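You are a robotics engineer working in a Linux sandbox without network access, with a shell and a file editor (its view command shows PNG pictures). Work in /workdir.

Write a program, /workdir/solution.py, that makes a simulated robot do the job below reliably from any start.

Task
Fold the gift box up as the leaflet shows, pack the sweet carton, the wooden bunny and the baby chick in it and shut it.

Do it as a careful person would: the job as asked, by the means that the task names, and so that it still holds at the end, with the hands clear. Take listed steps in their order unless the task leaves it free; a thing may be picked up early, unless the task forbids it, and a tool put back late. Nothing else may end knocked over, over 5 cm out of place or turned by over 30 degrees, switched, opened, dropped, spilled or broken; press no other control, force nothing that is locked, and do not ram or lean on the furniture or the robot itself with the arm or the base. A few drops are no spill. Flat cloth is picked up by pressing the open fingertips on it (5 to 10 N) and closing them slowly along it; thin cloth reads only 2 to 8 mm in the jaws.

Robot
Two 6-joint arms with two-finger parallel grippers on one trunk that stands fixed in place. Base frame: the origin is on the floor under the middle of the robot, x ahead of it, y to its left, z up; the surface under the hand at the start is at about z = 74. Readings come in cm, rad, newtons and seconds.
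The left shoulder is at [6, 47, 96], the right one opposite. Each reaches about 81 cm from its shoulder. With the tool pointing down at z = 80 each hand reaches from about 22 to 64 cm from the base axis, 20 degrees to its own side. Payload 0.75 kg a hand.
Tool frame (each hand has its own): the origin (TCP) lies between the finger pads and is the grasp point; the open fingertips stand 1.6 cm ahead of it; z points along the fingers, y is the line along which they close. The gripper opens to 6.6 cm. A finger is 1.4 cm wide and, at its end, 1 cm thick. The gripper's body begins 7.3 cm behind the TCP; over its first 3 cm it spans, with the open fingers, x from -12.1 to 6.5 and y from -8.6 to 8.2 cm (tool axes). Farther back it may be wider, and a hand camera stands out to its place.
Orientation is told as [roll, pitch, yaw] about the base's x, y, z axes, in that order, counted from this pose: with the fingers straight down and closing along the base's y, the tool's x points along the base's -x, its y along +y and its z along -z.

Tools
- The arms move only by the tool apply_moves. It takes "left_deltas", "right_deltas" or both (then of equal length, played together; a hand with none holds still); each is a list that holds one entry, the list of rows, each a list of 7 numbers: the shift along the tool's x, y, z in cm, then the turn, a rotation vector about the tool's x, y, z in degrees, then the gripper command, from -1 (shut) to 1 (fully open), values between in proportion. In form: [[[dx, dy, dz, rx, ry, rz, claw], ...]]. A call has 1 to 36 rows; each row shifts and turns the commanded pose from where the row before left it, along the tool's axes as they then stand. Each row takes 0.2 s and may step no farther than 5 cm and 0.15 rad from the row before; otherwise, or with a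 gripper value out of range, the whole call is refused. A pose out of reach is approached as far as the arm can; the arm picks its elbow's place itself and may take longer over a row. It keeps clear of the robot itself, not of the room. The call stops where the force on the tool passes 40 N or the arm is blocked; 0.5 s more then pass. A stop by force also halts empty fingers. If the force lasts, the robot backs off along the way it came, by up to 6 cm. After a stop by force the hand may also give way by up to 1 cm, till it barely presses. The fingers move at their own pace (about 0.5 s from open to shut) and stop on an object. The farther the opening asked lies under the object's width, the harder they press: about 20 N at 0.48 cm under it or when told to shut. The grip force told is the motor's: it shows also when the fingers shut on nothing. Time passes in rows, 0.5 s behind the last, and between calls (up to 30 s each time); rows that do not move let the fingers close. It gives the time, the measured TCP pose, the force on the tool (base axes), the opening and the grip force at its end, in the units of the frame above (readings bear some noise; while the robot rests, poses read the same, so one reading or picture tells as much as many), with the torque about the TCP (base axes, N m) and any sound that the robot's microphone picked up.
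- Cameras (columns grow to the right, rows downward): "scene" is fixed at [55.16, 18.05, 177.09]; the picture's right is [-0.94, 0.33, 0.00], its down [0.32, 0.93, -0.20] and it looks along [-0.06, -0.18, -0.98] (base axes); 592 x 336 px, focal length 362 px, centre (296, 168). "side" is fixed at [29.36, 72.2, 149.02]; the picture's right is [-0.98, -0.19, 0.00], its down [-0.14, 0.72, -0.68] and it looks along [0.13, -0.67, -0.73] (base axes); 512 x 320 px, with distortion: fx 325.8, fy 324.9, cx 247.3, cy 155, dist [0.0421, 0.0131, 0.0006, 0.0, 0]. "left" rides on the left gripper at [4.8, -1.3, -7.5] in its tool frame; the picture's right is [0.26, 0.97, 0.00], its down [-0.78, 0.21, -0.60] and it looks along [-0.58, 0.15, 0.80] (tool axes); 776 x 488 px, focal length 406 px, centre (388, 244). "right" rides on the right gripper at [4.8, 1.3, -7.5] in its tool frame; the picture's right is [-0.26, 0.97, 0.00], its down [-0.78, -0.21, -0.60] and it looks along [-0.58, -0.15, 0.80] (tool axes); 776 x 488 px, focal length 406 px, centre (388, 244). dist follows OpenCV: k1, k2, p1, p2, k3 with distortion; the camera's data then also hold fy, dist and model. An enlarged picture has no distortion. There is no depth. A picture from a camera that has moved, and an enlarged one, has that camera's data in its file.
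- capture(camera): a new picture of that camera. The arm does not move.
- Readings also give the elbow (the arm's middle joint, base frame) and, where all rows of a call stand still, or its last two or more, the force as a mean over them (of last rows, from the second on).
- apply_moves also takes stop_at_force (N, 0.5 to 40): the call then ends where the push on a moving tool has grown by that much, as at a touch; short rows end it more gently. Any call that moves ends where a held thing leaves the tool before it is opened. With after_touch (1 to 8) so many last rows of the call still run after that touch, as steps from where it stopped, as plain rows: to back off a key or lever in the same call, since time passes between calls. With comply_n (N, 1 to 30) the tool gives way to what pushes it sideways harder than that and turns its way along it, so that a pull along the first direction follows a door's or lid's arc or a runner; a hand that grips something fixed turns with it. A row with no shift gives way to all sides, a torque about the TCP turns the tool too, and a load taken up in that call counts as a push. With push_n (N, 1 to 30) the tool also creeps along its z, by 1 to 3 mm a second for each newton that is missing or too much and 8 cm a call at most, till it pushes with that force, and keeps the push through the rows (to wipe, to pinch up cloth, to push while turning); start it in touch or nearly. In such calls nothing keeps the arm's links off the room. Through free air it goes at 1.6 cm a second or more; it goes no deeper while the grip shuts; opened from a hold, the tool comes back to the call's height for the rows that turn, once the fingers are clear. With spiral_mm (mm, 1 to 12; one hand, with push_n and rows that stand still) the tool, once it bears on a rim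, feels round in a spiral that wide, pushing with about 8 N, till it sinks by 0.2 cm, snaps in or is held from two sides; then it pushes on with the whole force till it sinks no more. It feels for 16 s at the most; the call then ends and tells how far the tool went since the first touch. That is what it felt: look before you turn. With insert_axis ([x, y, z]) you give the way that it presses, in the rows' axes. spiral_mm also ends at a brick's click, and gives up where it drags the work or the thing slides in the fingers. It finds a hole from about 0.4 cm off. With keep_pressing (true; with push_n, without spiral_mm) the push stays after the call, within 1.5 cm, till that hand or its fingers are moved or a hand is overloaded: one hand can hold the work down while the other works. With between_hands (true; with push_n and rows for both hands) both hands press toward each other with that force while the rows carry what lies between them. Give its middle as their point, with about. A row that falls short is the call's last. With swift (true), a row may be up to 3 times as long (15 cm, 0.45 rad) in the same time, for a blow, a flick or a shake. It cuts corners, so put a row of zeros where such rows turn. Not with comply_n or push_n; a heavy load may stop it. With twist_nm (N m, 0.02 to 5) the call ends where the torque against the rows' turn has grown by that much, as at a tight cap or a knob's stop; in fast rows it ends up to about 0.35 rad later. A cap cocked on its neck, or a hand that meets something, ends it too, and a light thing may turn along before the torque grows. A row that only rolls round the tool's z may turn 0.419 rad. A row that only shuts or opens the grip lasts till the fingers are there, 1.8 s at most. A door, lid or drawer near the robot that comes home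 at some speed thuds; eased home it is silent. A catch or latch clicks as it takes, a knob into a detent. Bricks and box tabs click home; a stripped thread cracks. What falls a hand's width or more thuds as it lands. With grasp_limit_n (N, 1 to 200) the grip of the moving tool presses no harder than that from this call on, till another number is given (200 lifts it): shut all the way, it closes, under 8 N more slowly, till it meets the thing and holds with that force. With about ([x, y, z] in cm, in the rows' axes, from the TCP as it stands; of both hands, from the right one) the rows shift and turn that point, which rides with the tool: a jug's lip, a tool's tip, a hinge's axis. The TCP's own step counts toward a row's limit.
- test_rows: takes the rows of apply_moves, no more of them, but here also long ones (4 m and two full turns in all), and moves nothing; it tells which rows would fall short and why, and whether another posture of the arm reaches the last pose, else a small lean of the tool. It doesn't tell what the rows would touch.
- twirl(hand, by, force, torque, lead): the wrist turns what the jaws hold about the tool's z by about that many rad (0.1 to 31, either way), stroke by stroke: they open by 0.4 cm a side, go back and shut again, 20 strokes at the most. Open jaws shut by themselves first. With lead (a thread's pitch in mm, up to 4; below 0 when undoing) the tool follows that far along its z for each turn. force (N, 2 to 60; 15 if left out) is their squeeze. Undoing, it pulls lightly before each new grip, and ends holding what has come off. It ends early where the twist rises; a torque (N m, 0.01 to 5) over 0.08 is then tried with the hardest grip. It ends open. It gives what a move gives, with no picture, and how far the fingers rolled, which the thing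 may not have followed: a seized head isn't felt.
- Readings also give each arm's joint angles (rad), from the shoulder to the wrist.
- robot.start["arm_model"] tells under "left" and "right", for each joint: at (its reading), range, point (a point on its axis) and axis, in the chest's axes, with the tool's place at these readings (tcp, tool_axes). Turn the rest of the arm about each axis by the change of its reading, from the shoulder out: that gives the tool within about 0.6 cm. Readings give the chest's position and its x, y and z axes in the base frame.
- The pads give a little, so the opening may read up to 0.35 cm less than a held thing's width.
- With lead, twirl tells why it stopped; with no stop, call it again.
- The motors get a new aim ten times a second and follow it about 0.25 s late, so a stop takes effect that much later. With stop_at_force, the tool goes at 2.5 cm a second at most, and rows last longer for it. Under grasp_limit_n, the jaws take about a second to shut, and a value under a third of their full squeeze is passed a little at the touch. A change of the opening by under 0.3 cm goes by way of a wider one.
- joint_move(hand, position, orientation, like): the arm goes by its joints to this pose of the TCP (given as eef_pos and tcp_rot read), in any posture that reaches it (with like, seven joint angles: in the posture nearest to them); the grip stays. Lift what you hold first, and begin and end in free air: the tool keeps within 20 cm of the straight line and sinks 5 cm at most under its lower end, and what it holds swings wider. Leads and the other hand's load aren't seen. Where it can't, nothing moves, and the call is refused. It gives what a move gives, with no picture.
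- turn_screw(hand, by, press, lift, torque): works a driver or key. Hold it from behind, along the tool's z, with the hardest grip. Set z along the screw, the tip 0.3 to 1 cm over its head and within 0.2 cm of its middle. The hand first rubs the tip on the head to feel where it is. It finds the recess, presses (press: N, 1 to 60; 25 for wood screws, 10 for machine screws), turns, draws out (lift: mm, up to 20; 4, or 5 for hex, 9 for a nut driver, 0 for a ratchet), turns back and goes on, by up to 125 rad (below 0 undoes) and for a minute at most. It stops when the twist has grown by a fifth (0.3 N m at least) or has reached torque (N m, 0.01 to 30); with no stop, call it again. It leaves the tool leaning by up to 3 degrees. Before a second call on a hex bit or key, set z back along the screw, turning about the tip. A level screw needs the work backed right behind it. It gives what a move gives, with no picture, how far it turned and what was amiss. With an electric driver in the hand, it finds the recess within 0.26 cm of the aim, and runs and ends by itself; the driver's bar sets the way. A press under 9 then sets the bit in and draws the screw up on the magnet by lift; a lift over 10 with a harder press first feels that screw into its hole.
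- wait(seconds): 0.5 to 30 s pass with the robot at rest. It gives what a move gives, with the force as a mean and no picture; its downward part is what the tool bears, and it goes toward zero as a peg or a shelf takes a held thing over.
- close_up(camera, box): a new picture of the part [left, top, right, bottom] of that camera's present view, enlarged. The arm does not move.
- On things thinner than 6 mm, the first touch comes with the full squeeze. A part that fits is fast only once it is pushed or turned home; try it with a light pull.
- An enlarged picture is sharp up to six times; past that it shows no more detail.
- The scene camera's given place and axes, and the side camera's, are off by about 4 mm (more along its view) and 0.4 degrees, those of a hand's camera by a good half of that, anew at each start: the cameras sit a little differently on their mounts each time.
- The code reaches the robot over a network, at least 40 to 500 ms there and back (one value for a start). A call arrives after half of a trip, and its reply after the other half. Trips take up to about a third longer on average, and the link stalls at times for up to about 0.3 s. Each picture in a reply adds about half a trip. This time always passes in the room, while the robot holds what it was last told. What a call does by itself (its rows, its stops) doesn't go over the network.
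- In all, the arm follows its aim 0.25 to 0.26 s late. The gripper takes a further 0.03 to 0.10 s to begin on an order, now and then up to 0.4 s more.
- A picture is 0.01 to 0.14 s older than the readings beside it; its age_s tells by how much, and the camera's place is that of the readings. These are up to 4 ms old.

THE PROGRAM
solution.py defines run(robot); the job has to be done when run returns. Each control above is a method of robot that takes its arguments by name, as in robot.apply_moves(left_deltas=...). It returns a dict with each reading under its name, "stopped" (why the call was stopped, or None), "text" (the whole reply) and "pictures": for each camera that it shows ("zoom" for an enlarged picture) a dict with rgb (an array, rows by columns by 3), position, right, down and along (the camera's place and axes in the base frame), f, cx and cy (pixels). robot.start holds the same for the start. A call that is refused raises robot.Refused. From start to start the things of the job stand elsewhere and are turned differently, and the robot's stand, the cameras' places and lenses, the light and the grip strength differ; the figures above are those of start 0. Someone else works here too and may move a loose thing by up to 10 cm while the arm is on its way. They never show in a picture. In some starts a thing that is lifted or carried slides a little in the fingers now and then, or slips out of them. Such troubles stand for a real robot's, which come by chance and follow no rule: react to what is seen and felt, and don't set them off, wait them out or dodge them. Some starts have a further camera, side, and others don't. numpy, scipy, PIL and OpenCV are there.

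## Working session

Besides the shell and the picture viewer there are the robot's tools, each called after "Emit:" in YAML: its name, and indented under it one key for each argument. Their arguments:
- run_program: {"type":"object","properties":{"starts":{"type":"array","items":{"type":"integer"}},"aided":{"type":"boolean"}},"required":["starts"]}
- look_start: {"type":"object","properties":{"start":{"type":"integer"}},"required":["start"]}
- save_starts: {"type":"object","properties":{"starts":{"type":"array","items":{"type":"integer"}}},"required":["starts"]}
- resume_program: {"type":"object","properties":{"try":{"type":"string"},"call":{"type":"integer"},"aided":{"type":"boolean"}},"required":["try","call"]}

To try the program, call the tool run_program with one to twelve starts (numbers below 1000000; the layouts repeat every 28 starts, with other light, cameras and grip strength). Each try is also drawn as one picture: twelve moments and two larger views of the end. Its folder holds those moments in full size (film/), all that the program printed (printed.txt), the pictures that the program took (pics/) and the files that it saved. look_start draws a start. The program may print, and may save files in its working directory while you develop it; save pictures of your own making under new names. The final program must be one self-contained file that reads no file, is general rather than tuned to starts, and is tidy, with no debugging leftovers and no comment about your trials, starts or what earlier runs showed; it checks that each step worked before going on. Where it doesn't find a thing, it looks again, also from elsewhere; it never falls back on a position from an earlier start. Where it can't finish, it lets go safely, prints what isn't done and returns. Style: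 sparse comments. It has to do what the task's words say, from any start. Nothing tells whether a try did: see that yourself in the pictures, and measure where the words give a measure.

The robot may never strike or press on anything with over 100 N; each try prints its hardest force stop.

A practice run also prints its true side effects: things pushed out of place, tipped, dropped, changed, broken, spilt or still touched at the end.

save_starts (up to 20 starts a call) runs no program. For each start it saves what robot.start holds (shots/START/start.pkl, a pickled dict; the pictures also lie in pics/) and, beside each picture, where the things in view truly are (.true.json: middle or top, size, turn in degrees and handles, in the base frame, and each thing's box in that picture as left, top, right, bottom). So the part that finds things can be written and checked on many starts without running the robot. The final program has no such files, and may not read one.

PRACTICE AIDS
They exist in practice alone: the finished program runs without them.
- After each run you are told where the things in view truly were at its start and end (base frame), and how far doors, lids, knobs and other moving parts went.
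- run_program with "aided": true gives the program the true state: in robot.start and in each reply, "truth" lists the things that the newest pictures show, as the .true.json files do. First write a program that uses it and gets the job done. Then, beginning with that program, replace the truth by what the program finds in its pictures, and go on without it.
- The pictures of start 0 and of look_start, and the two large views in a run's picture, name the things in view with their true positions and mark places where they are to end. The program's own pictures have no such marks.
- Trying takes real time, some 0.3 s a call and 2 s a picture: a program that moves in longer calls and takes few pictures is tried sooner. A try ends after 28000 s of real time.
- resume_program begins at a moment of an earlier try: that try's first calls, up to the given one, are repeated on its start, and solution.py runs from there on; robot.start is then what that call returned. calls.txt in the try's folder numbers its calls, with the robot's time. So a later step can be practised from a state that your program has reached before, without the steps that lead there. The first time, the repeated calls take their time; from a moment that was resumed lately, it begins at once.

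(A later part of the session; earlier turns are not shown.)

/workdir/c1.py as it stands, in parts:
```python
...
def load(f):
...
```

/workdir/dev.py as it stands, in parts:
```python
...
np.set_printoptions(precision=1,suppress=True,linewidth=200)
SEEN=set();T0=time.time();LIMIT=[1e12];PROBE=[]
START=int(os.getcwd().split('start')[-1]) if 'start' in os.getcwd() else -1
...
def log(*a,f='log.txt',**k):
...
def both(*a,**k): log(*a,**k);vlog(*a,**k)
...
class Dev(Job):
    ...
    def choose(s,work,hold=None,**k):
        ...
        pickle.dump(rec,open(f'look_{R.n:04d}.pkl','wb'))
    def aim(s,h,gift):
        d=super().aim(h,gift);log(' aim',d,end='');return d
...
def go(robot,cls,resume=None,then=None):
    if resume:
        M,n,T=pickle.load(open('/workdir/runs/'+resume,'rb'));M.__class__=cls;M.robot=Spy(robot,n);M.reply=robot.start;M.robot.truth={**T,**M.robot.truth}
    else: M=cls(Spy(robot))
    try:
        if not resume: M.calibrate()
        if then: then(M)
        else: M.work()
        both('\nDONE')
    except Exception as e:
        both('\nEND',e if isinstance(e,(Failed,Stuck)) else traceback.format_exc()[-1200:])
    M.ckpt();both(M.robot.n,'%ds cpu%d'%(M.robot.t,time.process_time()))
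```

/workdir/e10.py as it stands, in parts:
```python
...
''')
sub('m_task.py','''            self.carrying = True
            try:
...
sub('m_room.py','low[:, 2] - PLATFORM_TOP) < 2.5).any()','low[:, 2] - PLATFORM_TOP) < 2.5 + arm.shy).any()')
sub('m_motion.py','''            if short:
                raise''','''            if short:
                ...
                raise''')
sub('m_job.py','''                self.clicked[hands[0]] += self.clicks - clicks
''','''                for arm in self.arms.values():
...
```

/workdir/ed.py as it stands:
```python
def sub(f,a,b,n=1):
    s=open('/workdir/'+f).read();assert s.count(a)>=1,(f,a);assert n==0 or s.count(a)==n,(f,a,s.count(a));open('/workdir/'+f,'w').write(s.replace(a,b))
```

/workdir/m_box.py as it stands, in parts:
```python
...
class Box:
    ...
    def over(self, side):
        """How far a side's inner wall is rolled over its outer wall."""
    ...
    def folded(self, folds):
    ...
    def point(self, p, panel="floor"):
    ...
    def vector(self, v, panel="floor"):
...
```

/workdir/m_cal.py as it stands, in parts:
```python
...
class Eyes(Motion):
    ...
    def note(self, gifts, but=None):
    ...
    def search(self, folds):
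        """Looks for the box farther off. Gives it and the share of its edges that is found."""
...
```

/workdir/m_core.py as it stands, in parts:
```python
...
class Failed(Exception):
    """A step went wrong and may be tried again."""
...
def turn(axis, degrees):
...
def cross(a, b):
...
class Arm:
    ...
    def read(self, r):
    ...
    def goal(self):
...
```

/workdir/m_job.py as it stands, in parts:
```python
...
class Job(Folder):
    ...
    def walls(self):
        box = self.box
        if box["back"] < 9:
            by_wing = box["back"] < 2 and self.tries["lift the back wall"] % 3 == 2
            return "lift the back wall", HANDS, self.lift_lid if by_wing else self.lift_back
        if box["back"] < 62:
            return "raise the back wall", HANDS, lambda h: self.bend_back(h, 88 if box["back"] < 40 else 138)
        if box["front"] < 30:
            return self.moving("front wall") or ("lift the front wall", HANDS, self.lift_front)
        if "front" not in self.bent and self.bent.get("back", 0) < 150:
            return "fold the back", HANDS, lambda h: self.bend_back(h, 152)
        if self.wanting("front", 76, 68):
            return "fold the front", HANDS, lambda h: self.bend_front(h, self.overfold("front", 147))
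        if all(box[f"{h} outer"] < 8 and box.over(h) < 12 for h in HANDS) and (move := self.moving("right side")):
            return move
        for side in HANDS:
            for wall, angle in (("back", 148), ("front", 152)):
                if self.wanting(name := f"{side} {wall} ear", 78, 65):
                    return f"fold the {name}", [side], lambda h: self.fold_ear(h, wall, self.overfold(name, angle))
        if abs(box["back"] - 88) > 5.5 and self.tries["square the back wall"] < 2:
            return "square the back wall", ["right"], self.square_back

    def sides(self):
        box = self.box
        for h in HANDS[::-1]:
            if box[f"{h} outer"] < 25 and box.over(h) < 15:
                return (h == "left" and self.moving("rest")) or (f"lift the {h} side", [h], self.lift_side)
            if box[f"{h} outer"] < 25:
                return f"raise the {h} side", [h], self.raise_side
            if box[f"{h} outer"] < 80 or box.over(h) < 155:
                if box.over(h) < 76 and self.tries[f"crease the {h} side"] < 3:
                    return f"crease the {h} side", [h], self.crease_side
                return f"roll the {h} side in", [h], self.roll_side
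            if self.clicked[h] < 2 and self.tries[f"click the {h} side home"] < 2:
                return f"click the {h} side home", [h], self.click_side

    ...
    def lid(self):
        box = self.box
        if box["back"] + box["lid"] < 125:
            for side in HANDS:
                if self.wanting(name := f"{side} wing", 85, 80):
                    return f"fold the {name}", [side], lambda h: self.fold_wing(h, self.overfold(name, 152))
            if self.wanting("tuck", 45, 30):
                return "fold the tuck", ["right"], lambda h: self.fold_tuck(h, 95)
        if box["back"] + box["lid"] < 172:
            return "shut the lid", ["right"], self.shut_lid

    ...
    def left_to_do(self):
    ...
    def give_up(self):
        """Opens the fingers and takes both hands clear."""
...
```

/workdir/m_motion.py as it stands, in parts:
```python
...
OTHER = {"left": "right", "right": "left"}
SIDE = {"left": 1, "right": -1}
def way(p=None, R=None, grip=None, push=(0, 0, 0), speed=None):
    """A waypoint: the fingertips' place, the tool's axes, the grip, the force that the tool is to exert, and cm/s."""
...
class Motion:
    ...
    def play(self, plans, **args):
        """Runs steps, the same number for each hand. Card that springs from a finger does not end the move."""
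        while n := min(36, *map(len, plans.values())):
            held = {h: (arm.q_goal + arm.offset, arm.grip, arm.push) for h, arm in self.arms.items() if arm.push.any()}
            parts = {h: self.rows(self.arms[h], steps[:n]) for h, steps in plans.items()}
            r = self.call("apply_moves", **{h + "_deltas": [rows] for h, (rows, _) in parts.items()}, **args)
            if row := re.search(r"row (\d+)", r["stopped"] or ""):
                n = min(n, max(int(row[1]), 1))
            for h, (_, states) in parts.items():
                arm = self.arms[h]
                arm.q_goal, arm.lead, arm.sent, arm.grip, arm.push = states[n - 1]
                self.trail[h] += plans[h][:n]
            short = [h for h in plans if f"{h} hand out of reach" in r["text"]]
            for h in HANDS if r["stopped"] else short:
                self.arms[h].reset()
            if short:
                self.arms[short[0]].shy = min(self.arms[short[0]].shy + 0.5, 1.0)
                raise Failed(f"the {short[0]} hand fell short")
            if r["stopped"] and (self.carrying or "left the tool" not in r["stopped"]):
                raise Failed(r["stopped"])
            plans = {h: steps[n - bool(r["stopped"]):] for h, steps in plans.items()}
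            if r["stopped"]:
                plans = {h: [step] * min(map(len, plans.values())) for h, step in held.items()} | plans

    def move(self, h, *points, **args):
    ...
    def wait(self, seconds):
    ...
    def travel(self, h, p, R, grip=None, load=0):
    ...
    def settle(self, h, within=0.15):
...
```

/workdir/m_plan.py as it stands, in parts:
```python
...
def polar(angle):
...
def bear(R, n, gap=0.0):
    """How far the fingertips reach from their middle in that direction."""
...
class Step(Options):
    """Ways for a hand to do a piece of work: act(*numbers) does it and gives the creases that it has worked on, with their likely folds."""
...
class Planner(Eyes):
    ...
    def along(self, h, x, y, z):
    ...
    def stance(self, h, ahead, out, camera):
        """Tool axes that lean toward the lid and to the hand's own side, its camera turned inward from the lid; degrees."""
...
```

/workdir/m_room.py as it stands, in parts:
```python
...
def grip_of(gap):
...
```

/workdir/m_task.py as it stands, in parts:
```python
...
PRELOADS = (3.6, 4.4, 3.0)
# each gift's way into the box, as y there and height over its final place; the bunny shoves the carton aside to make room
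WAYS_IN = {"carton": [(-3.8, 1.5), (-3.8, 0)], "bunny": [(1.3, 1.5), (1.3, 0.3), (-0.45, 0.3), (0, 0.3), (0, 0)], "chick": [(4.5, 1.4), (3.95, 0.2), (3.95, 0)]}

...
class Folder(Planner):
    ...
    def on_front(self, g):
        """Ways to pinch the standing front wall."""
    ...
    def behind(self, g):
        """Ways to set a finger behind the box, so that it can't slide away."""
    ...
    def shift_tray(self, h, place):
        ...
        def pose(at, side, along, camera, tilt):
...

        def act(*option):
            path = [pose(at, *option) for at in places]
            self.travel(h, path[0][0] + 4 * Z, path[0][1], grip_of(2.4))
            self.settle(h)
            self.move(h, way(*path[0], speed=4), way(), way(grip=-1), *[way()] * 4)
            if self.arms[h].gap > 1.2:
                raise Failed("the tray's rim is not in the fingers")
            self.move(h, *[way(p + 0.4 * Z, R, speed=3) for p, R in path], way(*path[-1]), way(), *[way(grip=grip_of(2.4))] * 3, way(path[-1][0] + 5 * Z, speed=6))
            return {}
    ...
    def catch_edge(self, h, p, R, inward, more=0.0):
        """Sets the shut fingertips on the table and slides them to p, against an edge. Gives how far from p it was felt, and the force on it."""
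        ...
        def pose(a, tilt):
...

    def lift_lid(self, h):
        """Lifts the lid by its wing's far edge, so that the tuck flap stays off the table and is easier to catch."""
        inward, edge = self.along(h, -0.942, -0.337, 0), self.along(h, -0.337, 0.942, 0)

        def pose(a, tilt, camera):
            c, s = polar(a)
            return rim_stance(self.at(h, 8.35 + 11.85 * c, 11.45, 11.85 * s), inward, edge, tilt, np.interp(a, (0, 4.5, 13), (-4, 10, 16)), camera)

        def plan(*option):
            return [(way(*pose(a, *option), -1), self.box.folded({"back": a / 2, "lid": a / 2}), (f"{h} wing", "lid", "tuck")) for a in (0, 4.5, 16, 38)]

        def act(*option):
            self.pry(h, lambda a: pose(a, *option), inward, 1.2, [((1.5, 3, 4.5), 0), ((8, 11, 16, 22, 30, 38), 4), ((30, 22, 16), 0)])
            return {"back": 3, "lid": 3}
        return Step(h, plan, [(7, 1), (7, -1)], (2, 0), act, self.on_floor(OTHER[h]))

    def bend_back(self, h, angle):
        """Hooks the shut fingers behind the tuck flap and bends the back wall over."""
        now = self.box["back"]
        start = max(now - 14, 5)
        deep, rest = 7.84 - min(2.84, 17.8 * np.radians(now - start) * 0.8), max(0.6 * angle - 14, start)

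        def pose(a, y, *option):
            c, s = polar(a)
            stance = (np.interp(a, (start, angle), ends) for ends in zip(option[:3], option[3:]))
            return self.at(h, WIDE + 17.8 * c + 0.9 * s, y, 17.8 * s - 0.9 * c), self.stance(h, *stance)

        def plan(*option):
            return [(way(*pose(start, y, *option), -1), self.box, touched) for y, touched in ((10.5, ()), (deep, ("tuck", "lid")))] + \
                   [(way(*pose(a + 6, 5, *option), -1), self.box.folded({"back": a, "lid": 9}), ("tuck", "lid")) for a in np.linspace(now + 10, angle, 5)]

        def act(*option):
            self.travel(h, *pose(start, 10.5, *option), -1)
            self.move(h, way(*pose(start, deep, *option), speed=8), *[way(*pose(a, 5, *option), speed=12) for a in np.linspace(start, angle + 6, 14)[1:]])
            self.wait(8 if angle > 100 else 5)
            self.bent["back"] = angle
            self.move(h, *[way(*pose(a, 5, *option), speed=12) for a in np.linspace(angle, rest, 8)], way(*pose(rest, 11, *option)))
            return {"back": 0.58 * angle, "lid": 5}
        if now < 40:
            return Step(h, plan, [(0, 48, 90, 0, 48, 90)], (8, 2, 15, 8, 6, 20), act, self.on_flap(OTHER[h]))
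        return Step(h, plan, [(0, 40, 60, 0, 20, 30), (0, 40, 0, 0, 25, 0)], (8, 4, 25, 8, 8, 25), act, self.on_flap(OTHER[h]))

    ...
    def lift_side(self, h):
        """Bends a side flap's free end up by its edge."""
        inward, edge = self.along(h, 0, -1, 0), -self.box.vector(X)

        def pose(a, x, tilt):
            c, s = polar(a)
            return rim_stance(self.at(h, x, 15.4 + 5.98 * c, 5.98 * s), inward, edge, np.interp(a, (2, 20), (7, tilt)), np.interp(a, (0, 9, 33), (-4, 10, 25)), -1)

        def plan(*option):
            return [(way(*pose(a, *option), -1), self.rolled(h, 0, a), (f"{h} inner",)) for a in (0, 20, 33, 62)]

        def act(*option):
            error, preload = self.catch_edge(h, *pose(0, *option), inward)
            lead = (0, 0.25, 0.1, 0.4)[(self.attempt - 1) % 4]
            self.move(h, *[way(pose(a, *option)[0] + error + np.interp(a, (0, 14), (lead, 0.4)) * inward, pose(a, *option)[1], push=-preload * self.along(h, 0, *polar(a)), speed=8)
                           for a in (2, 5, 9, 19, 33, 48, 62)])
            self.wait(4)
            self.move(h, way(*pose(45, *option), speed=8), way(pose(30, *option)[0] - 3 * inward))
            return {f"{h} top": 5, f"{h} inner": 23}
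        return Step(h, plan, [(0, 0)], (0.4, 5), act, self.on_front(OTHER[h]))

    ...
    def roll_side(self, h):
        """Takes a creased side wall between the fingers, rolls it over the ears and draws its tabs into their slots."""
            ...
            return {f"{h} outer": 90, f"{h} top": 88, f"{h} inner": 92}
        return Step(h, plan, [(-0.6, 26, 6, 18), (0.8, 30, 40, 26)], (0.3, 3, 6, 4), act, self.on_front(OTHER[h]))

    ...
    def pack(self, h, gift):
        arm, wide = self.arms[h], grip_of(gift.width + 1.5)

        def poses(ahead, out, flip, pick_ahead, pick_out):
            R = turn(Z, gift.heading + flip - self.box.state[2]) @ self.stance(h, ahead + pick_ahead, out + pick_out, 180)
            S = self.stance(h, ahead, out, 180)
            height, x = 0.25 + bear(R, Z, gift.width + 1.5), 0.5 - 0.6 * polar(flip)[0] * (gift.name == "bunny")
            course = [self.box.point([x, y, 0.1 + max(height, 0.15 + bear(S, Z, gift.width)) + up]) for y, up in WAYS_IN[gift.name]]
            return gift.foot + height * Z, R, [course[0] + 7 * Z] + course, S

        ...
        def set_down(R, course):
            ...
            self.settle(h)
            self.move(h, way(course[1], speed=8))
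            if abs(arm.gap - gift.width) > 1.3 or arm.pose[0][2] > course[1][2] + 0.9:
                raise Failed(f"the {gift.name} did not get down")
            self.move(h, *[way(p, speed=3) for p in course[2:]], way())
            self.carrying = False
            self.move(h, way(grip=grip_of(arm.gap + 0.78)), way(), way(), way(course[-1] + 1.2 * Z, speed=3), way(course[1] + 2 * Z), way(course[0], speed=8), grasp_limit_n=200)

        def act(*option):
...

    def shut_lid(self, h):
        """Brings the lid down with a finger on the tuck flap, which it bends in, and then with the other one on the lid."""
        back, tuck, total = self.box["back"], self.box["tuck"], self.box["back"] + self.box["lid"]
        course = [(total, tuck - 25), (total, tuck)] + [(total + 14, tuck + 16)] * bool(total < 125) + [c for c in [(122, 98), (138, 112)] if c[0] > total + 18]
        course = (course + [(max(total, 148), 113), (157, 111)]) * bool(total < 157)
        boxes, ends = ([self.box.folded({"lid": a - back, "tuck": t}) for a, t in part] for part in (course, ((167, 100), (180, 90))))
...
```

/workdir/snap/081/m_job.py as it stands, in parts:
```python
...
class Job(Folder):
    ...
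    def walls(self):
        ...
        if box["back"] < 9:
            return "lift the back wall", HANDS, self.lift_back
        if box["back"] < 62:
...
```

```bash
cd /workdir && cat > e11.py <<'E'
from ed import sub
import re
T='m_task.py'
# packing
sub(T,'''# each gift's way into the box, as y there and height over its final place; the bunny shoves the carton aside to make room
WAYS_IN = {"carton": [(-3.8, 1.5), (-3.8, 0)], "bunny": [(1.3, 1.5), (1.3, 0.3), (-0.45, 0.3), (0, 0.3), (0, 0)], "chick": [(4.5, 1.4), (3.95, 0.2), (3.95, 0)]}''',
'''# each gift's way into the box: the tool's lean to the left, which keeps it off the wall, then y and the height over the gift's place
WAYS_IN = {"carton": (12, [(-4.4, 1.5), (-4.7, 0)]), "bunny": (0, [(1, 1.5), (1, 0.3), (-0.1, 0.2), (-0.1, 0)]), "chick": (-12, [(5.1, 2), (5.2, 0.3), (5, 0)])}''')
sub(T,'''        arm, wide = self.arms[h], grip_of(gift.width + 1.5)
''','''        arm, wide, (lean, way_in) = self.arms[h], grip_of(gift.width + 1.5), WAYS_IN[gift.name]
''')
sub(T,"S = self.stance(h, ahead, out, 180)\n            height","S = self.stance(h, ahead, out + SIDE[h] * lean, 180)\n            height")
sub(T,"for y, up in WAYS_IN[gift.name]]","for y, up in way_in]")
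sub(T,"[course[0] + 7 * Z] + course, S","[course[0] + 7 * self.box.vector([0, *polar(90 - lean)])] + course, S")
sub(T,'''            self.move(h, way(course[1], speed=8))
            if abs(arm.gap - gift.width) > 1.3 or arm.pose[0][2] > course[1][2] + 0.9:
                raise Failed(f"the {gift.name} did not get down")
            self.move(h, *[way(p, speed=3) for p in course[2:]], way())
            self.carrying = False
            self.move(h, way(grip=grip_of(arm.gap + 0.78)), way(), way(), way(course[-1] + 1.2 * Z, speed=3), way(course[1] + 2 * Z), way(course[0], speed=8), grasp_limit_n=200)
''','''            for aside in (0, 0.7, -0.6):
                shift = self.box.vector(aside * Y)
                self.move(h, way(course[1] + shift, speed=8))
                if abs(arm.gap - gift.width) < 1.3 and arm.pose[0][2] < course[1][2] + 0.9:
                    self.move(h, *[way(p + shift, speed=3) for p in course[2:-1]], way(course[-1] + shift / 2, speed=3), way())
                    if arm.pose[0][2] < course[-1][2] + (0.7 if self.attempt < 3 else 1.6):
                        break
                self.move(h, way(arm.pose[0] + 0.8 * Z, speed=5))
            else:
                raise Failed(f"the {gift.name} did not get down")
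            self.carrying = False
            self.move(h, way(grip=grip_of(arm.gap + 1)), way(), way(), way(arm.goal[0] - 2.5 * R[:, 2], speed=3), way(course[0], speed=8), grasp_limit_n=200)
''')
# lid
sub(T,'''[c for c in [(122, 98), (138, 112)] if c[0] > total + 18]
        course = (course + [(max(total, 148), 113), (157, 111)]) * bool(total < 157)''','''[(122, 102)] * bool(total < 104)
        course = (course + [(138, 122), (148, 126), (157, 121)]) * bool(total < 157)''')
sub(T,'''    def shut_lid(self, h):''','''    def bend_tuck(self, h):
        """Bends the tuck flap of a half-shut lid further in, by pushing its free edge toward the hinge."""
        back = self.box["back"]
        boxes = [self.box.folded({"lid": a - back, "tuck": t}) for a, t in np.linspace((back + self.box["lid"], self.box["tuck"]), (130, 132), 7)]

        def path(y, out, late, camera):
            poses = []
            for box, ahead in zip(boxes, np.linspace(-2, late, 7)):
                R = self.stance(h, ahead, out, camera)
                poses.append((box.point([27.26, SIDE[h] * y, 0], "tuck") + 1.2 * R[:, 2] - box.vector(X) * bear(R, box.vector(X)), R, -1))
            return [(poses[0][0] - self.box.vector(2 * X), *poses[0][1:])] + poses

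        def plan(*option):
            return [(way(*pose), box, ("tuck", "lid")) for pose, box in zip(path(*option), [self.box] + boxes)]

        def act(*option):
            poses = path(*option)
            self.travel(h, *poses[0])
            self.move(h, *[way(*pose, speed=4) for pose in poses[1:]])
            self.wait(7)
            self.move(h, *[way(*pose, speed=5) for pose in poses[-2::-1]])
            return {"lid": 140 - back, "tuck": 72}
        return Step(h, plan, [(1, 20, -18, 90), (1, 20, -18, -90)], (1, 8, 3, 0), act, self.behind(OTHER[h]))

    def shut_lid(self, h):''')
sub('m_job.py','''        if box["back"] + box["lid"] < 172:
''','''        elif box["back"] + box["lid"] < 157 and box["tuck"] < 65 and self.tries["bend the tuck in"] < self.tries["shut the lid"]:
            return "bend the tuck in", ["right"], self.bend_tuck
        if box["back"] + box["lid"] < 172:
''')
# side lift
sub(T,'''        """Bends a side flap's free end up by its edge."""
        inward, edge = self.along(h, 0, -1, 0), -self.box.vector(X)
''','''        """Bends a side flap's free end up by its edge, which it catches on the table or while the other hand lifts the box a little."""
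        inward, edge, g = self.along(h, 0, -1, 0), -self.box.vector(X), OTHER[h]
''')
sub(T,'''        def act(*option):
            error, preload = self.catch_edge(h, *pose(0, *option), inward)
            lead = (0, 0.25, 0.1, 0.4)[(self.attempt - 1) % 4]
            self.move(h, *[way(pose(a, *option)[0] + error + np.interp(a, (0, 14), (lead, 0.4)) * inward, pose(a, *option)[1], push=-preload * self.along(h, 0, *polar(a)), speed=8)
                           for a in (2, 5, 9, 19, 33, 48, 62)])
            self.wait(4)
''','''        def catch_in_air(p, R):
            (q, S), push = self.arms[g].goal, self.arms[g].push
            self.travel(h, p + R[:, 2] - 1.6 * inward, R, -1)
            self.settle(h)
            self.move(g, way(q + 1.4 * Z, turn(cross(Z, inward), 2) @ S, speed=3), way())
            self.move(h, way(p + R[:, 2] + 0.2 * inward, push=1.5 * inward, speed=3), way())
            self.move(g, way(q, S, speed=3), way(push=push))
            return 0.8 * R[:, 2]

        def act(*option):
            if (self.attempt + (h == "right")) % 2:
                error, preload, lead, angles = catch_in_air(*pose(19, *option)), 3.6, 0, (19, 33, 48, 62)
            else:
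                error, preload = self.catch_edge(h, *pose(0, *option), inward)
                lead, angles = (0, 0.25, 0.1, 0.4)[(self.attempt - 1) // 2 % 4], (2, 5, 9, 19, 33, 48, 62)
            self.move(h, *[way(pose(a, *option)[0] + error + np.interp(a, (0, 14), (lead, 0.4)) * inward, pose(a, *option)[1], push=-preload * self.along(h, 0, *polar(a)), speed=8)
                           for a in angles])
            self.wait(4)
''')
sub(T,'''            return {f"{h} top": 5, f"{h} inner": 23}
        return Step(h, plan, [(0, 0)], (0.4, 5), act, self.on_front(OTHER[h]))''','''            return {f"{h} top": 5, f"{h} inner": 23}
        return Step(h, plan, [(0, 0)], (0.4, 5), act, self.on_front(g))''')
# no lift_lid
s=open(T).read();a=s.index('    def lift_lid');b=s.index('    def bend_back');open(T,'w').write(s[:a]+s[b:])
sub('m_job.py','''            by_wing = box["back"] < 2 and self.tries["lift the back wall"] % 3 == 2
            return "lift the back wall", HANDS, self.lift_lid if by_wing else self.lift_back''','''            return "lift the back wall", HANDS, self.lift_back''')
sub('m_job.py','''                if box.over(h) < 76 and self.tries[f"crease the {h} side"] < 3:''','''                spare = self.tries[f"crease the {h} side"] - self.tries[f"roll the {h} side in"]
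                if box.over(h) < 125 and spare < 1 + (box.over(h) < 76):''')
# roll seeds
sub(T,'''        return Step(h, plan, [(-0.6, 26, 6, 18), (0.8, 30, 40, 26)], (0.3''','''        seeds = [(-0.6, 26, 6, 18), (0.8, 30, 40, 26)]
        return Step(h, plan, seeds[:1] if h == "left" and self.attempt % 3 else seeds, (0.3''')
sub('m_motion.py','''            if short:
                self.arms''','''            if short and not re.search(r"short by 0\\.[0-4] cm and 0\\.0[0-3]?\\d? rad", r["text"]):
                self.arms''')
E
python3 e11.py && cat > q3.py <<'E'
from dev import *
for s,n in ((2019,402),(2028,405),(2032,427),(2037,539),(2039,432)):
    M,_,T=pickle.load(open(f'runs/081_start{s}/ck_{n}.pkl','rb'));M.__class__=Job;M.attempt=1
    st=M.roll_side('left');r=M.choose(st,borne=M.held[2]);print(s,M.box.state[:3],'%.1f'%r[0],r[1],end=' ')
    r=M.choose(st,st.hold);print('%.1f'%r[0],r[1],r[2])
import glob
for s in (2016,2019,2028,2032,2040):
    G=[l for l in open(f'runs/081_start{s}/log.txt')]
    for l in G:
        n=l.split()[0]
        if m:=re.search('pack the (\w+)',l):
            M,_,T=pickle.load(open(f'runs/081_start{s}/ck_{n}.pkl','rb'));M.__class__=Job;M.attempt=1;M.held=None;M.note({},but=m[1])
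            for h in HANDS[::-1]:
                r=M.choose(M.pack(h,M.gifts[m[1]]));print(s,m[1],h,'%.1f'%r[0],r[1],'was',l.split(':')[1][:30].strip())
                if r[0]>-1: break
    for l in [l for l in G if 'shut the lid' in l][:2]:
        n=l.split()[0];M,_,T=pickle.load(open(f'runs/081_start{s}/ck_{n}.pkl','rb'));M.__class__=Job;M.attempt=1
        print(s,'T%.0f t%.0f'%(M.box['back']+M.box['lid'],M.box['tuck']),end=' ')
        for f in (M.shut_lid,M.bend_tuck)[:1+(M.box['back']+M.box['lid']>125)]:
            st=f('right');r=M.choose(st,st.hold);print(f.__name__,'%.1f'%r[0],r[1],r[2],end=' ')
        print()
E
time python3 q3.py
```

```text
2019 [38.   2.4  8.8] 0.5 [-0.8 21.4  9.7 14.7] 0.9 [-0.8 23.5  8.3 16.5] [  2.1  34.7 -90. ]
2028 [36.5  3.7  8.7] 0.4 [-1.2 22.   7.4 17.6] 0.9 [-1.  21.3  8.5 17.6] [  1.4  37.3 -90. ]
2032 [38.4  2.6  8.5] 0.4 [-0.8 22.3  9.  17.4] 0.9 [-0.7 23.4  9.6 18.8] [  2.1  35.2 -90. ]
2037 [32.4  8.3  5.2] -2.0 [-0.8 32.5  6.9 14.3] 0.6 [-0.8 21.9  6.9 15.9] [  2.5  32.7 -90. ]
2039 [35.4  4.   8.5] 0.3 [-0.1 21.8 26.4 25.4] 0.6 [-0.3 21.4 26.6 24.6] [ 1.9 37.3 90. ]
2016 carton right 0.3 [-19.7  -2.    0.    8.9 -11.5] was r0.4 l-7.4 aim [ 0.1 -0.1  0.
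2016 bunny right 1.0 [-21.3   0.3 180.   -0.1  -1.8] was r0.9 aim [ 0.1 -0.1  0. ] ->
2016 chick right 0.4 [-20.    1.1 180.    0.2  -0. ] was r0.1 l-17.0 aim [ 0.4 -0.2  0
2016 T94 t57 shut_lid 1.0 [ -0.2  25.3   1.  -15.1 -90. ] [  3.2   3.4  42.5  58.8 118.4] 
2019 carton right 0.3 [-25.   -0.3 180.   -0.3  -0.2] was r0.3 l-19.2 aim [0.2 0.2 0. ]
2019 bunny right 0.4 [-25.4   0.  180.    0.1   0.1] was r0.4 l-34.9 aim [0.2 0.2 0. ]
2019 chick right 0.2 [-23.1   0.3   0.    0.1  -0. ] was r0.1 l-50.1 aim [0.4 0.  0. ]
2019 T97 t57 shut_lid 1.0 [ -0.2  25.3   1.  -15.1 -90. ] [  3.2   3.4  43.6  60.7 118.4] 
2019 T146 t49 shut_lid 1.1 [ -0.2  25.3   1.  -15.1 -90. ] [  3.2   3.4  43.6  60.7 118.4] bend_tuck 0.9 [  1.1  14.5 -17.7 -90. ] [ 3.2  4.4 34.5 50.  76. ] 
2028 carton right 0.3 [-27.3  -0.1   0.   -0.1   0.1] was r0.1 l-18.7 aim [0.2 0.2 0. ]
2028 bunny right 0.3 [-21.4   0.    0.   -1.5   1.9] was r0.3 l-25.6 aim [0.3 0.1 0. ]
2028 chick right 0.0 [-24.4   0.2   0.   -3.1  -0.3] was r0.0 l-31.6 aim [0.4 0.2 0. ]
2028 T99 t54 shut_lid 1.1 [ -0.2  25.3   1.  -15.1 -90. ] [  3.2   3.4  43.6  60.7 118.4] 
2028 T147 t42 shut_lid 1.2 [ -0.2  25.3   1.  -15.1 -90. ] [  3.2   3.4  43.6  60.7 118.4] bend_tuck 0.9 [  1.1  14.5 -17.7 -90. ] [ 3.2  4.4 34.5 50.  76. ] 
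2032 carton right 0.3 [-26.6  -0.1 180.    0.1  -0.1] was r0.2 l-41.4 aim [ 0.1 -0.3  0
2032 bunny right 0.3 [-22.2  -0.    0.   -1.7   3.7] was r0.3 l-49.0 aim [ 0.1 -0.3  0
2032 chick right 0.2 [-23.5   0.4  90.    0.1   0. ] was r0.1 l-56.7 aim [ 0.2 -0.5  0
2032 T99 t56 shut_lid 0.9 [ -0.   25.3  -1.1 -13.  -90. ] [  2.    4.2  37.3  59.5 118.9] 
2032 T146 t50 shut_lid 0.8 [  0.2  19.7   6.8 -12.3 -90. ] [  3.1   4.2  40.1  58.3 118. ] bend_tuck 0.9 [  0.7  14.5 -17.7 -90. ] [ 3.2  4.4 35.  50.  76. ] 
2040 carton right 0.3 [-20.4  -0.6   0.   -0.4  -0.4] was r0.4 l-27.9 aim [ 0.1 -0.   0
2040 bunny right 1.0 [-22.1   0.6 180.   -2.7   1.3] was r0.9 aim [0.1 0.1 0. ] ->  {8
2040 chick right 0.4 [-19.9   1.2   0.    0.3  -0. ] was r0.1 l-4.7 aim [-0.2 -0.2  0.
2040 T94 t55 shut_lid 1.2 [  0.5  25.3  -8.8 -18.9 -90. ] [  2.5   4.1  42.5  58.8 118.4] /workdir/q3.py:11: SyntaxWarning: invalid escape sequence '\w'
  if m:=re.search('pack the (\w+)',l):

real	0m31.402s
user	0m31.230s
sys	0m0.092s
```

```bash
cd /workdir && python3 - <<'E'
from ed import sub
sub('m_task.py','''        course = (course + [(138, 122), (148, 126), (157, 121)]) * bool(total < 157)''','''        course = (course + TUCKING) * bool(total < 157)''')
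sub('m_task.py','''# each gift's way''','''TUCKING = [(138, 122), (148, 126), (157, 121)]  # the lid's turn from flat and the tuck flap's fold, as the flap goes in behind the front wall
# each gift's way''')
sub('dev.py','''    def aim(s,h,gift):''','''    def shut_lid(s,h):
        import m_task
        m_task.TUCKING[:]=[(138,96),(148,98),(157,98)] if START in WEAK and s.attempt==1 else TK
        return super().shut_lid(h)
    def aim(s,h,gift):''')
sub('dev.py','PROBE=[]','PROBE=[];WEAK=[];TK=list(TUCKING)')
sub('dev.py','''        both('\\nEND',e if isinstance(e,(Failed,Stuck)) else traceback.format_exc()[-1200:])''','''        both('\\nEND',e if isinstance(e,(Failed,Stuck)) else traceback.format_exc()[-1200:])
        try: M.give_up();both(M.left_to_do())
        except Exception: both(traceback.format_exc()[-900:])''')
sub('mk','if START in [$3]: PROBE.append(1)','WEAK.extend([$3])')
E
cat > solution.py <<'E'
import time
def run(robot):
    print(time.time()); robot.wait(seconds=10); print(time.time())
E
(timeout 200 python3 fake.py 1 25 > f1.txt 2>&1 &) ; (timeout 200 python3 fake.py 21 6 > f2.txt 2>&1 &)
```

```text
(no output)
```

Emit:
run_program:
  starts: [0]
  aided: true

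```text
start 0: the program ran to its end; ended at 11 s after 1 calls; force stops 0; side effects: none; picture: runs/082_start0/film.png
truly, at the start (base frame, cm): gift box middle [36.9, 21.0, 74.1], turned -96.0 degrees; sweet carton middle [56.2, -12.0, 75.5], turned -46.0 degrees; gift box inside top [37.3, 21.0, 74.2], turned -96.0 degrees; wooden bunny middle [50.6, -18.0, 75.3], turned -136.0 degrees; baby chick middle [44.6, -23.3, 76.1], turned -46.0 degrees; gift box right inner wall middle [34.8, 2.6, 74.1], turned to 0.0 degrees (shut 90.0, open 0.0); gift box right front ear middle [27.5, 10.8, 74.1], turned to -0.0 degrees (shut 90.0, open 0.0); gift box front wall middle [28.6, 22.0, 74.1], turned to -0.0 degrees (shut 90.0, open 0.0); gift box right outer wall middle [35.5, 9.0, 74.1], turned to -0.0 degrees (shut 90.0, open 0.0); gift box right wall top middle [35.2, 5.8, 74.1], turned to 0.0 degrees (shut 90.0, open 0.0); gift tray middle [50.5, -17.6, 74.5], turned -46.0 degrees; gift box right back ear middle [43.8, 9.0, 74.1], turned to 0.0 degrees (shut 90.0, open 0.0); gift box back wall middle [45.2, 20.1, 74.1], turned to -0.0 degrees (shut 90.0, open 0.0); gift box left front ear middle [30.0, 33.1, 74.1], turned to -0.0 degrees (shut 90.0, open 0.0); gift box left outer wall middle [38.2, 33.1, 74.1], turned to -0.0 degrees (shut 90.0, open 0.0); gift box left back ear middle [46.3, 31.2, 74.1], turned to 0.0 degrees (shut 90.0, open 0.0)
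truly, at the end (base frame, cm): gift box middle [36.9, 21.0, 74.1], turned -96.0 degrees; sweet carton middle [56.2, -12.0, 75.5], turned -46.0 degrees; gift box inside top [37.3, 21.0, 74.2], turned -96.0 degrees; wooden bunny middle [50.6, -18.0, 75.3], turned -136.0 degrees; baby chick middle [44.6, -23.3, 76.1], turned -46.0 degrees; gift box right inner wall middle [34.8, 2.6, 74.1], turned to 0.0 degrees (shut 90.0, open 0.0); gift box right front ear middle [27.5, 10.8, 74.1], turned to -0.0 degrees (shut 90.0, open 0.0); gift box front wall middle [28.6, 22.0, 74.1], turned to -0.0 degrees (shut 90.0, open 0.0); gift box right outer wall middle [35.5, 9.0, 74.1], turned to -0.0 degrees (shut 90.0, open 0.0); gift box right wall top middle [35.2, 5.8, 74.1], turned to 0.0 degrees (shut 90.0, open 0.0); gift tray middle [50.5, -17.6, 74.5], turned -46.0 degrees; gift box right back ear middle [43.8, 9.0, 74.1], turned to 0.0 degrees (shut 90.0, open 0.0); gift box back wall middle [45.2, 20.1, 74.1], turned to -0.0 degrees (shut 90.0, open 0.0); gift box left front ear middle [30.0, 33.1, 74.1], turned to -0.0 degrees (shut 90.0, open 0.0); gift box left outer wall middle [38.2, 33.1, 74.1], turned to -0.0 degrees (shut 90.0, open 0.0); gift box left back ear middle [46.3, 31.2, 74.1], turned to 0.0 degrees (shut 90.0, open 0.0)
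truly, parts that move: gift box right inner wall turns from 90 (shut) to 0 (open) degrees: 0 at the start, 0 to 0 on the way, 0 at the end; gift box right front ear turns from 90 (shut) to 0 (open) degrees: -0 at the start, -0 to -0 on the way, -0 at the end; gift box front wall turns from 90 (shut) to 0 (open) degrees: -0 at the start, -0 to -0 on the way, -0 at the end; gift box right outer wall turns from 90 (shut) to 0 (open) degrees: -0 at the start, -0 to -0 on the way, -0 at the end; gift box right wall top turns from 90 (shut) to 0 (open) degrees: 0 at the start, 0 to 0 on the way, 0 at the end; gift box right back ear turns from 90 (shut) to 0 (open) degrees: 0 at the start, 0 to 0 on the way, 0 at the end; gift box back wall turns from 90 (shut) to 0 (open) degrees: -0 at the start, -0 to -0 on the way, -0 at the end; gift box left front ear turns from 90 (shut) to 0 (open) degrees: -0 at the start, -0 to -0 on the way, -0 at the end
1797912854.3523238
1797912860.2801876
```

Emit:
run_program:
  starts: [1]
  aided: true

```text
start 1: the program ran to its end; ended at 11 s after 1 calls; force stops 0; side effects: none; picture: runs/083_start1/film.png
truly, at the start (base frame, cm): gift box middle [32.3, 12.7, 74.1], turned -102.0 degrees; sweet carton middle [46.5, -21.9, 75.5], turned -67.0 degrees; gift box inside top [32.7, 12.6, 74.2], turned -102.0 degrees; wooden bunny middle [39.1, -25.5, 75.3], turned -157.0 degrees; baby chick middle [31.6, -28.3, 76.1], turned -67.0 degrees; gift box back wall middle [40.4, 10.9, 74.1], turned to -0.0 degrees (shut 90.0, open 0.0); gift box right back ear middle [37.9, 0.0, 74.1], turned to 0.0 degrees (shut 90.0, open 0.0); gift box right outer wall middle [29.7, 0.9, 74.1], turned to -0.0 degrees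 (shut 90.0, open 0.0); gift box right wall top middle [29.0, -2.3, 74.1], turned to 0.0 degrees (shut 90.0, open 0.0); gift box front wall middle [24.1, 14.4, 74.1], turned to 0.0 degrees (shut 90.0, open 0.0); gift box right front ear middle [21.9, 3.5, 74.1], turned to -0.0 degrees (shut 90.0, open 0.0); gift box right inner wall middle [28.4, -5.4, 74.1], turned to 0.0 degrees (shut 90.0, open 0.0); gift tray middle [39.1, -25.0, 74.5], turned -67.0 degrees; gift box right lid wing middle [46.4, -1.1, 74.1], turned to 0.0 degrees (shut 90.0, open 0.0); gift box lid middle [48.5, 9.2, 74.1], turned to -0.0 degrees (shut 90.0, open 0.0); gift box left back ear middle [42.6, 21.9, 74.1], turned to 0.0 degrees (shut 90.0, open 0.0)
truly, at the end (base frame, cm): gift box middle [32.3, 12.7, 74.1], turned -102.0 degrees; sweet carton middle [46.5, -21.9, 75.5], turned -67.0 degrees; gift box inside top [32.7, 12.6, 74.2], turned -102.0 degrees; wooden bunny middle [39.1, -25.5, 75.3], turned -157.0 degrees; baby chick middle [31.6, -28.3, 76.1], turned -67.0 degrees; gift box back wall middle [40.4, 10.9, 74.1], turned to -0.0 degrees (shut 90.0, open 0.0); gift box right back ear middle [37.9, 0.0, 74.1], turned to 0.0 degrees (shut 90.0, open 0.0); gift box right outer wall middle [29.7, 0.9, 74.1], turned to -0.0 degrees (shut 90.0, open 0.0); gift box right wall top middle [29.0, -2.3, 74.1], turned to 0.0 degrees (shut 90.0, open 0.0); gift box front wall middle [24.1, 14.4, 74.1], turned to 0.0 degrees (shut 90.0, open 0.0); gift box right front ear middle [21.9, 3.5, 74.1], turned to -0.0 degrees (shut 90.0, open 0.0); gift box right inner wall middle [28.4, -5.4, 74.1], turned to 0.0 degrees (shut 90.0, open 0.0); gift tray middle [39.1, -25.0, 74.5], turned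 -67.0 degrees; gift box right lid wing middle [46.4, -1.1, 74.1], turned to 0.0 degrees (shut 90.0, open 0.0); gift box lid middle [48.5, 9.2, 74.1], turned to -0.0 degrees (shut 90.0, open 0.0); gift box left back ear middle [42.6, 21.9, 74.1], turned to 0.0 degrees (shut 90.0, open 0.0)
truly, parts that move: gift box back wall turns from 90 (shut) to 0 (open) degrees: -0 at the start, -0 to -0 on the way, -0 at the end; gift box right back ear turns from 90 (shut) to 0 (open) degrees: 0 at the start, 0 to 0 on the way, 0 at the end; gift box right outer wall turns from 90 (shut) to 0 (open) degrees: -0 at the start, -0 to -0 on the way, -0 at the end; gift box right wall top turns from 90 (shut) to 0 (open) degrees: 0 at the start, 0 to 0 on the way, 0 at the end; gift box front wall turns from 90 (shut) to 0 (open) degrees: 0 at the start, 0 to 0 on the way, 0 at the end; gift box right front ear turns from 90 (shut) to 0 (open) degrees: -0 at the start, -0 to -0 on the way, -0 at the end; gift box right inner wall turns from 90 (shut) to 0 (open) degrees: 0 at the start, 0 to 0 on the way, 0 at the end; gift box right lid wing turns from 90 (shut) to 0 (open) degrees: 0 at the start, 0 to 0 on the way, 0 at the end
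1797912895.5104544
1797912902.5546377
```

```bash
cd /workdir; sleep 20; cat f1.txt f2.txt
```

```text
1 [ 32.3  12.7 -12. ]
   raise the back wall l-0.0[H |-0.0lwing|||||] r-0.1[H |-0.1rwing L1|||||] l-0.0[ |-0.0lwing|||||] 
   done sim 1101 cpu 27
25 [35.7 19.3 24. ]
   done sim 1090 cpu 27
21 [ 33.1  17.9 -10. ]
   roll the right side in r-0.3[ |||| 0.5arm| L1 -0.2arm| L1 -0.2arm| L1 0.2arm] r-0.3[H ||||| L1| L1| L1] r-0.3[ ||||| L1| L1| L1] 
   pack the chick r-0.1[ ||0.4tuck||-0.1env L1] l-0.1[  L1||0.3tuck||-0.1env] 
   done sim 1172 cpu 49
6 [26.1  3.2 -4. ]
   done sim 1088 cpu 30
```

```bash
cd /workdir && mkdir -p snap/084 && cp m_*.py dev.py snap/084/ && ./mk Aided 57 "2017,2033" && (nohup nice -n 19 python3 fake.py 0 2 3 4 5 7 8 9 10 11 12 13 14 15 16 17 18 19 20 22 23 24 26 27 > f1.txt 2>&1 &)
```

```text
(no output)
```

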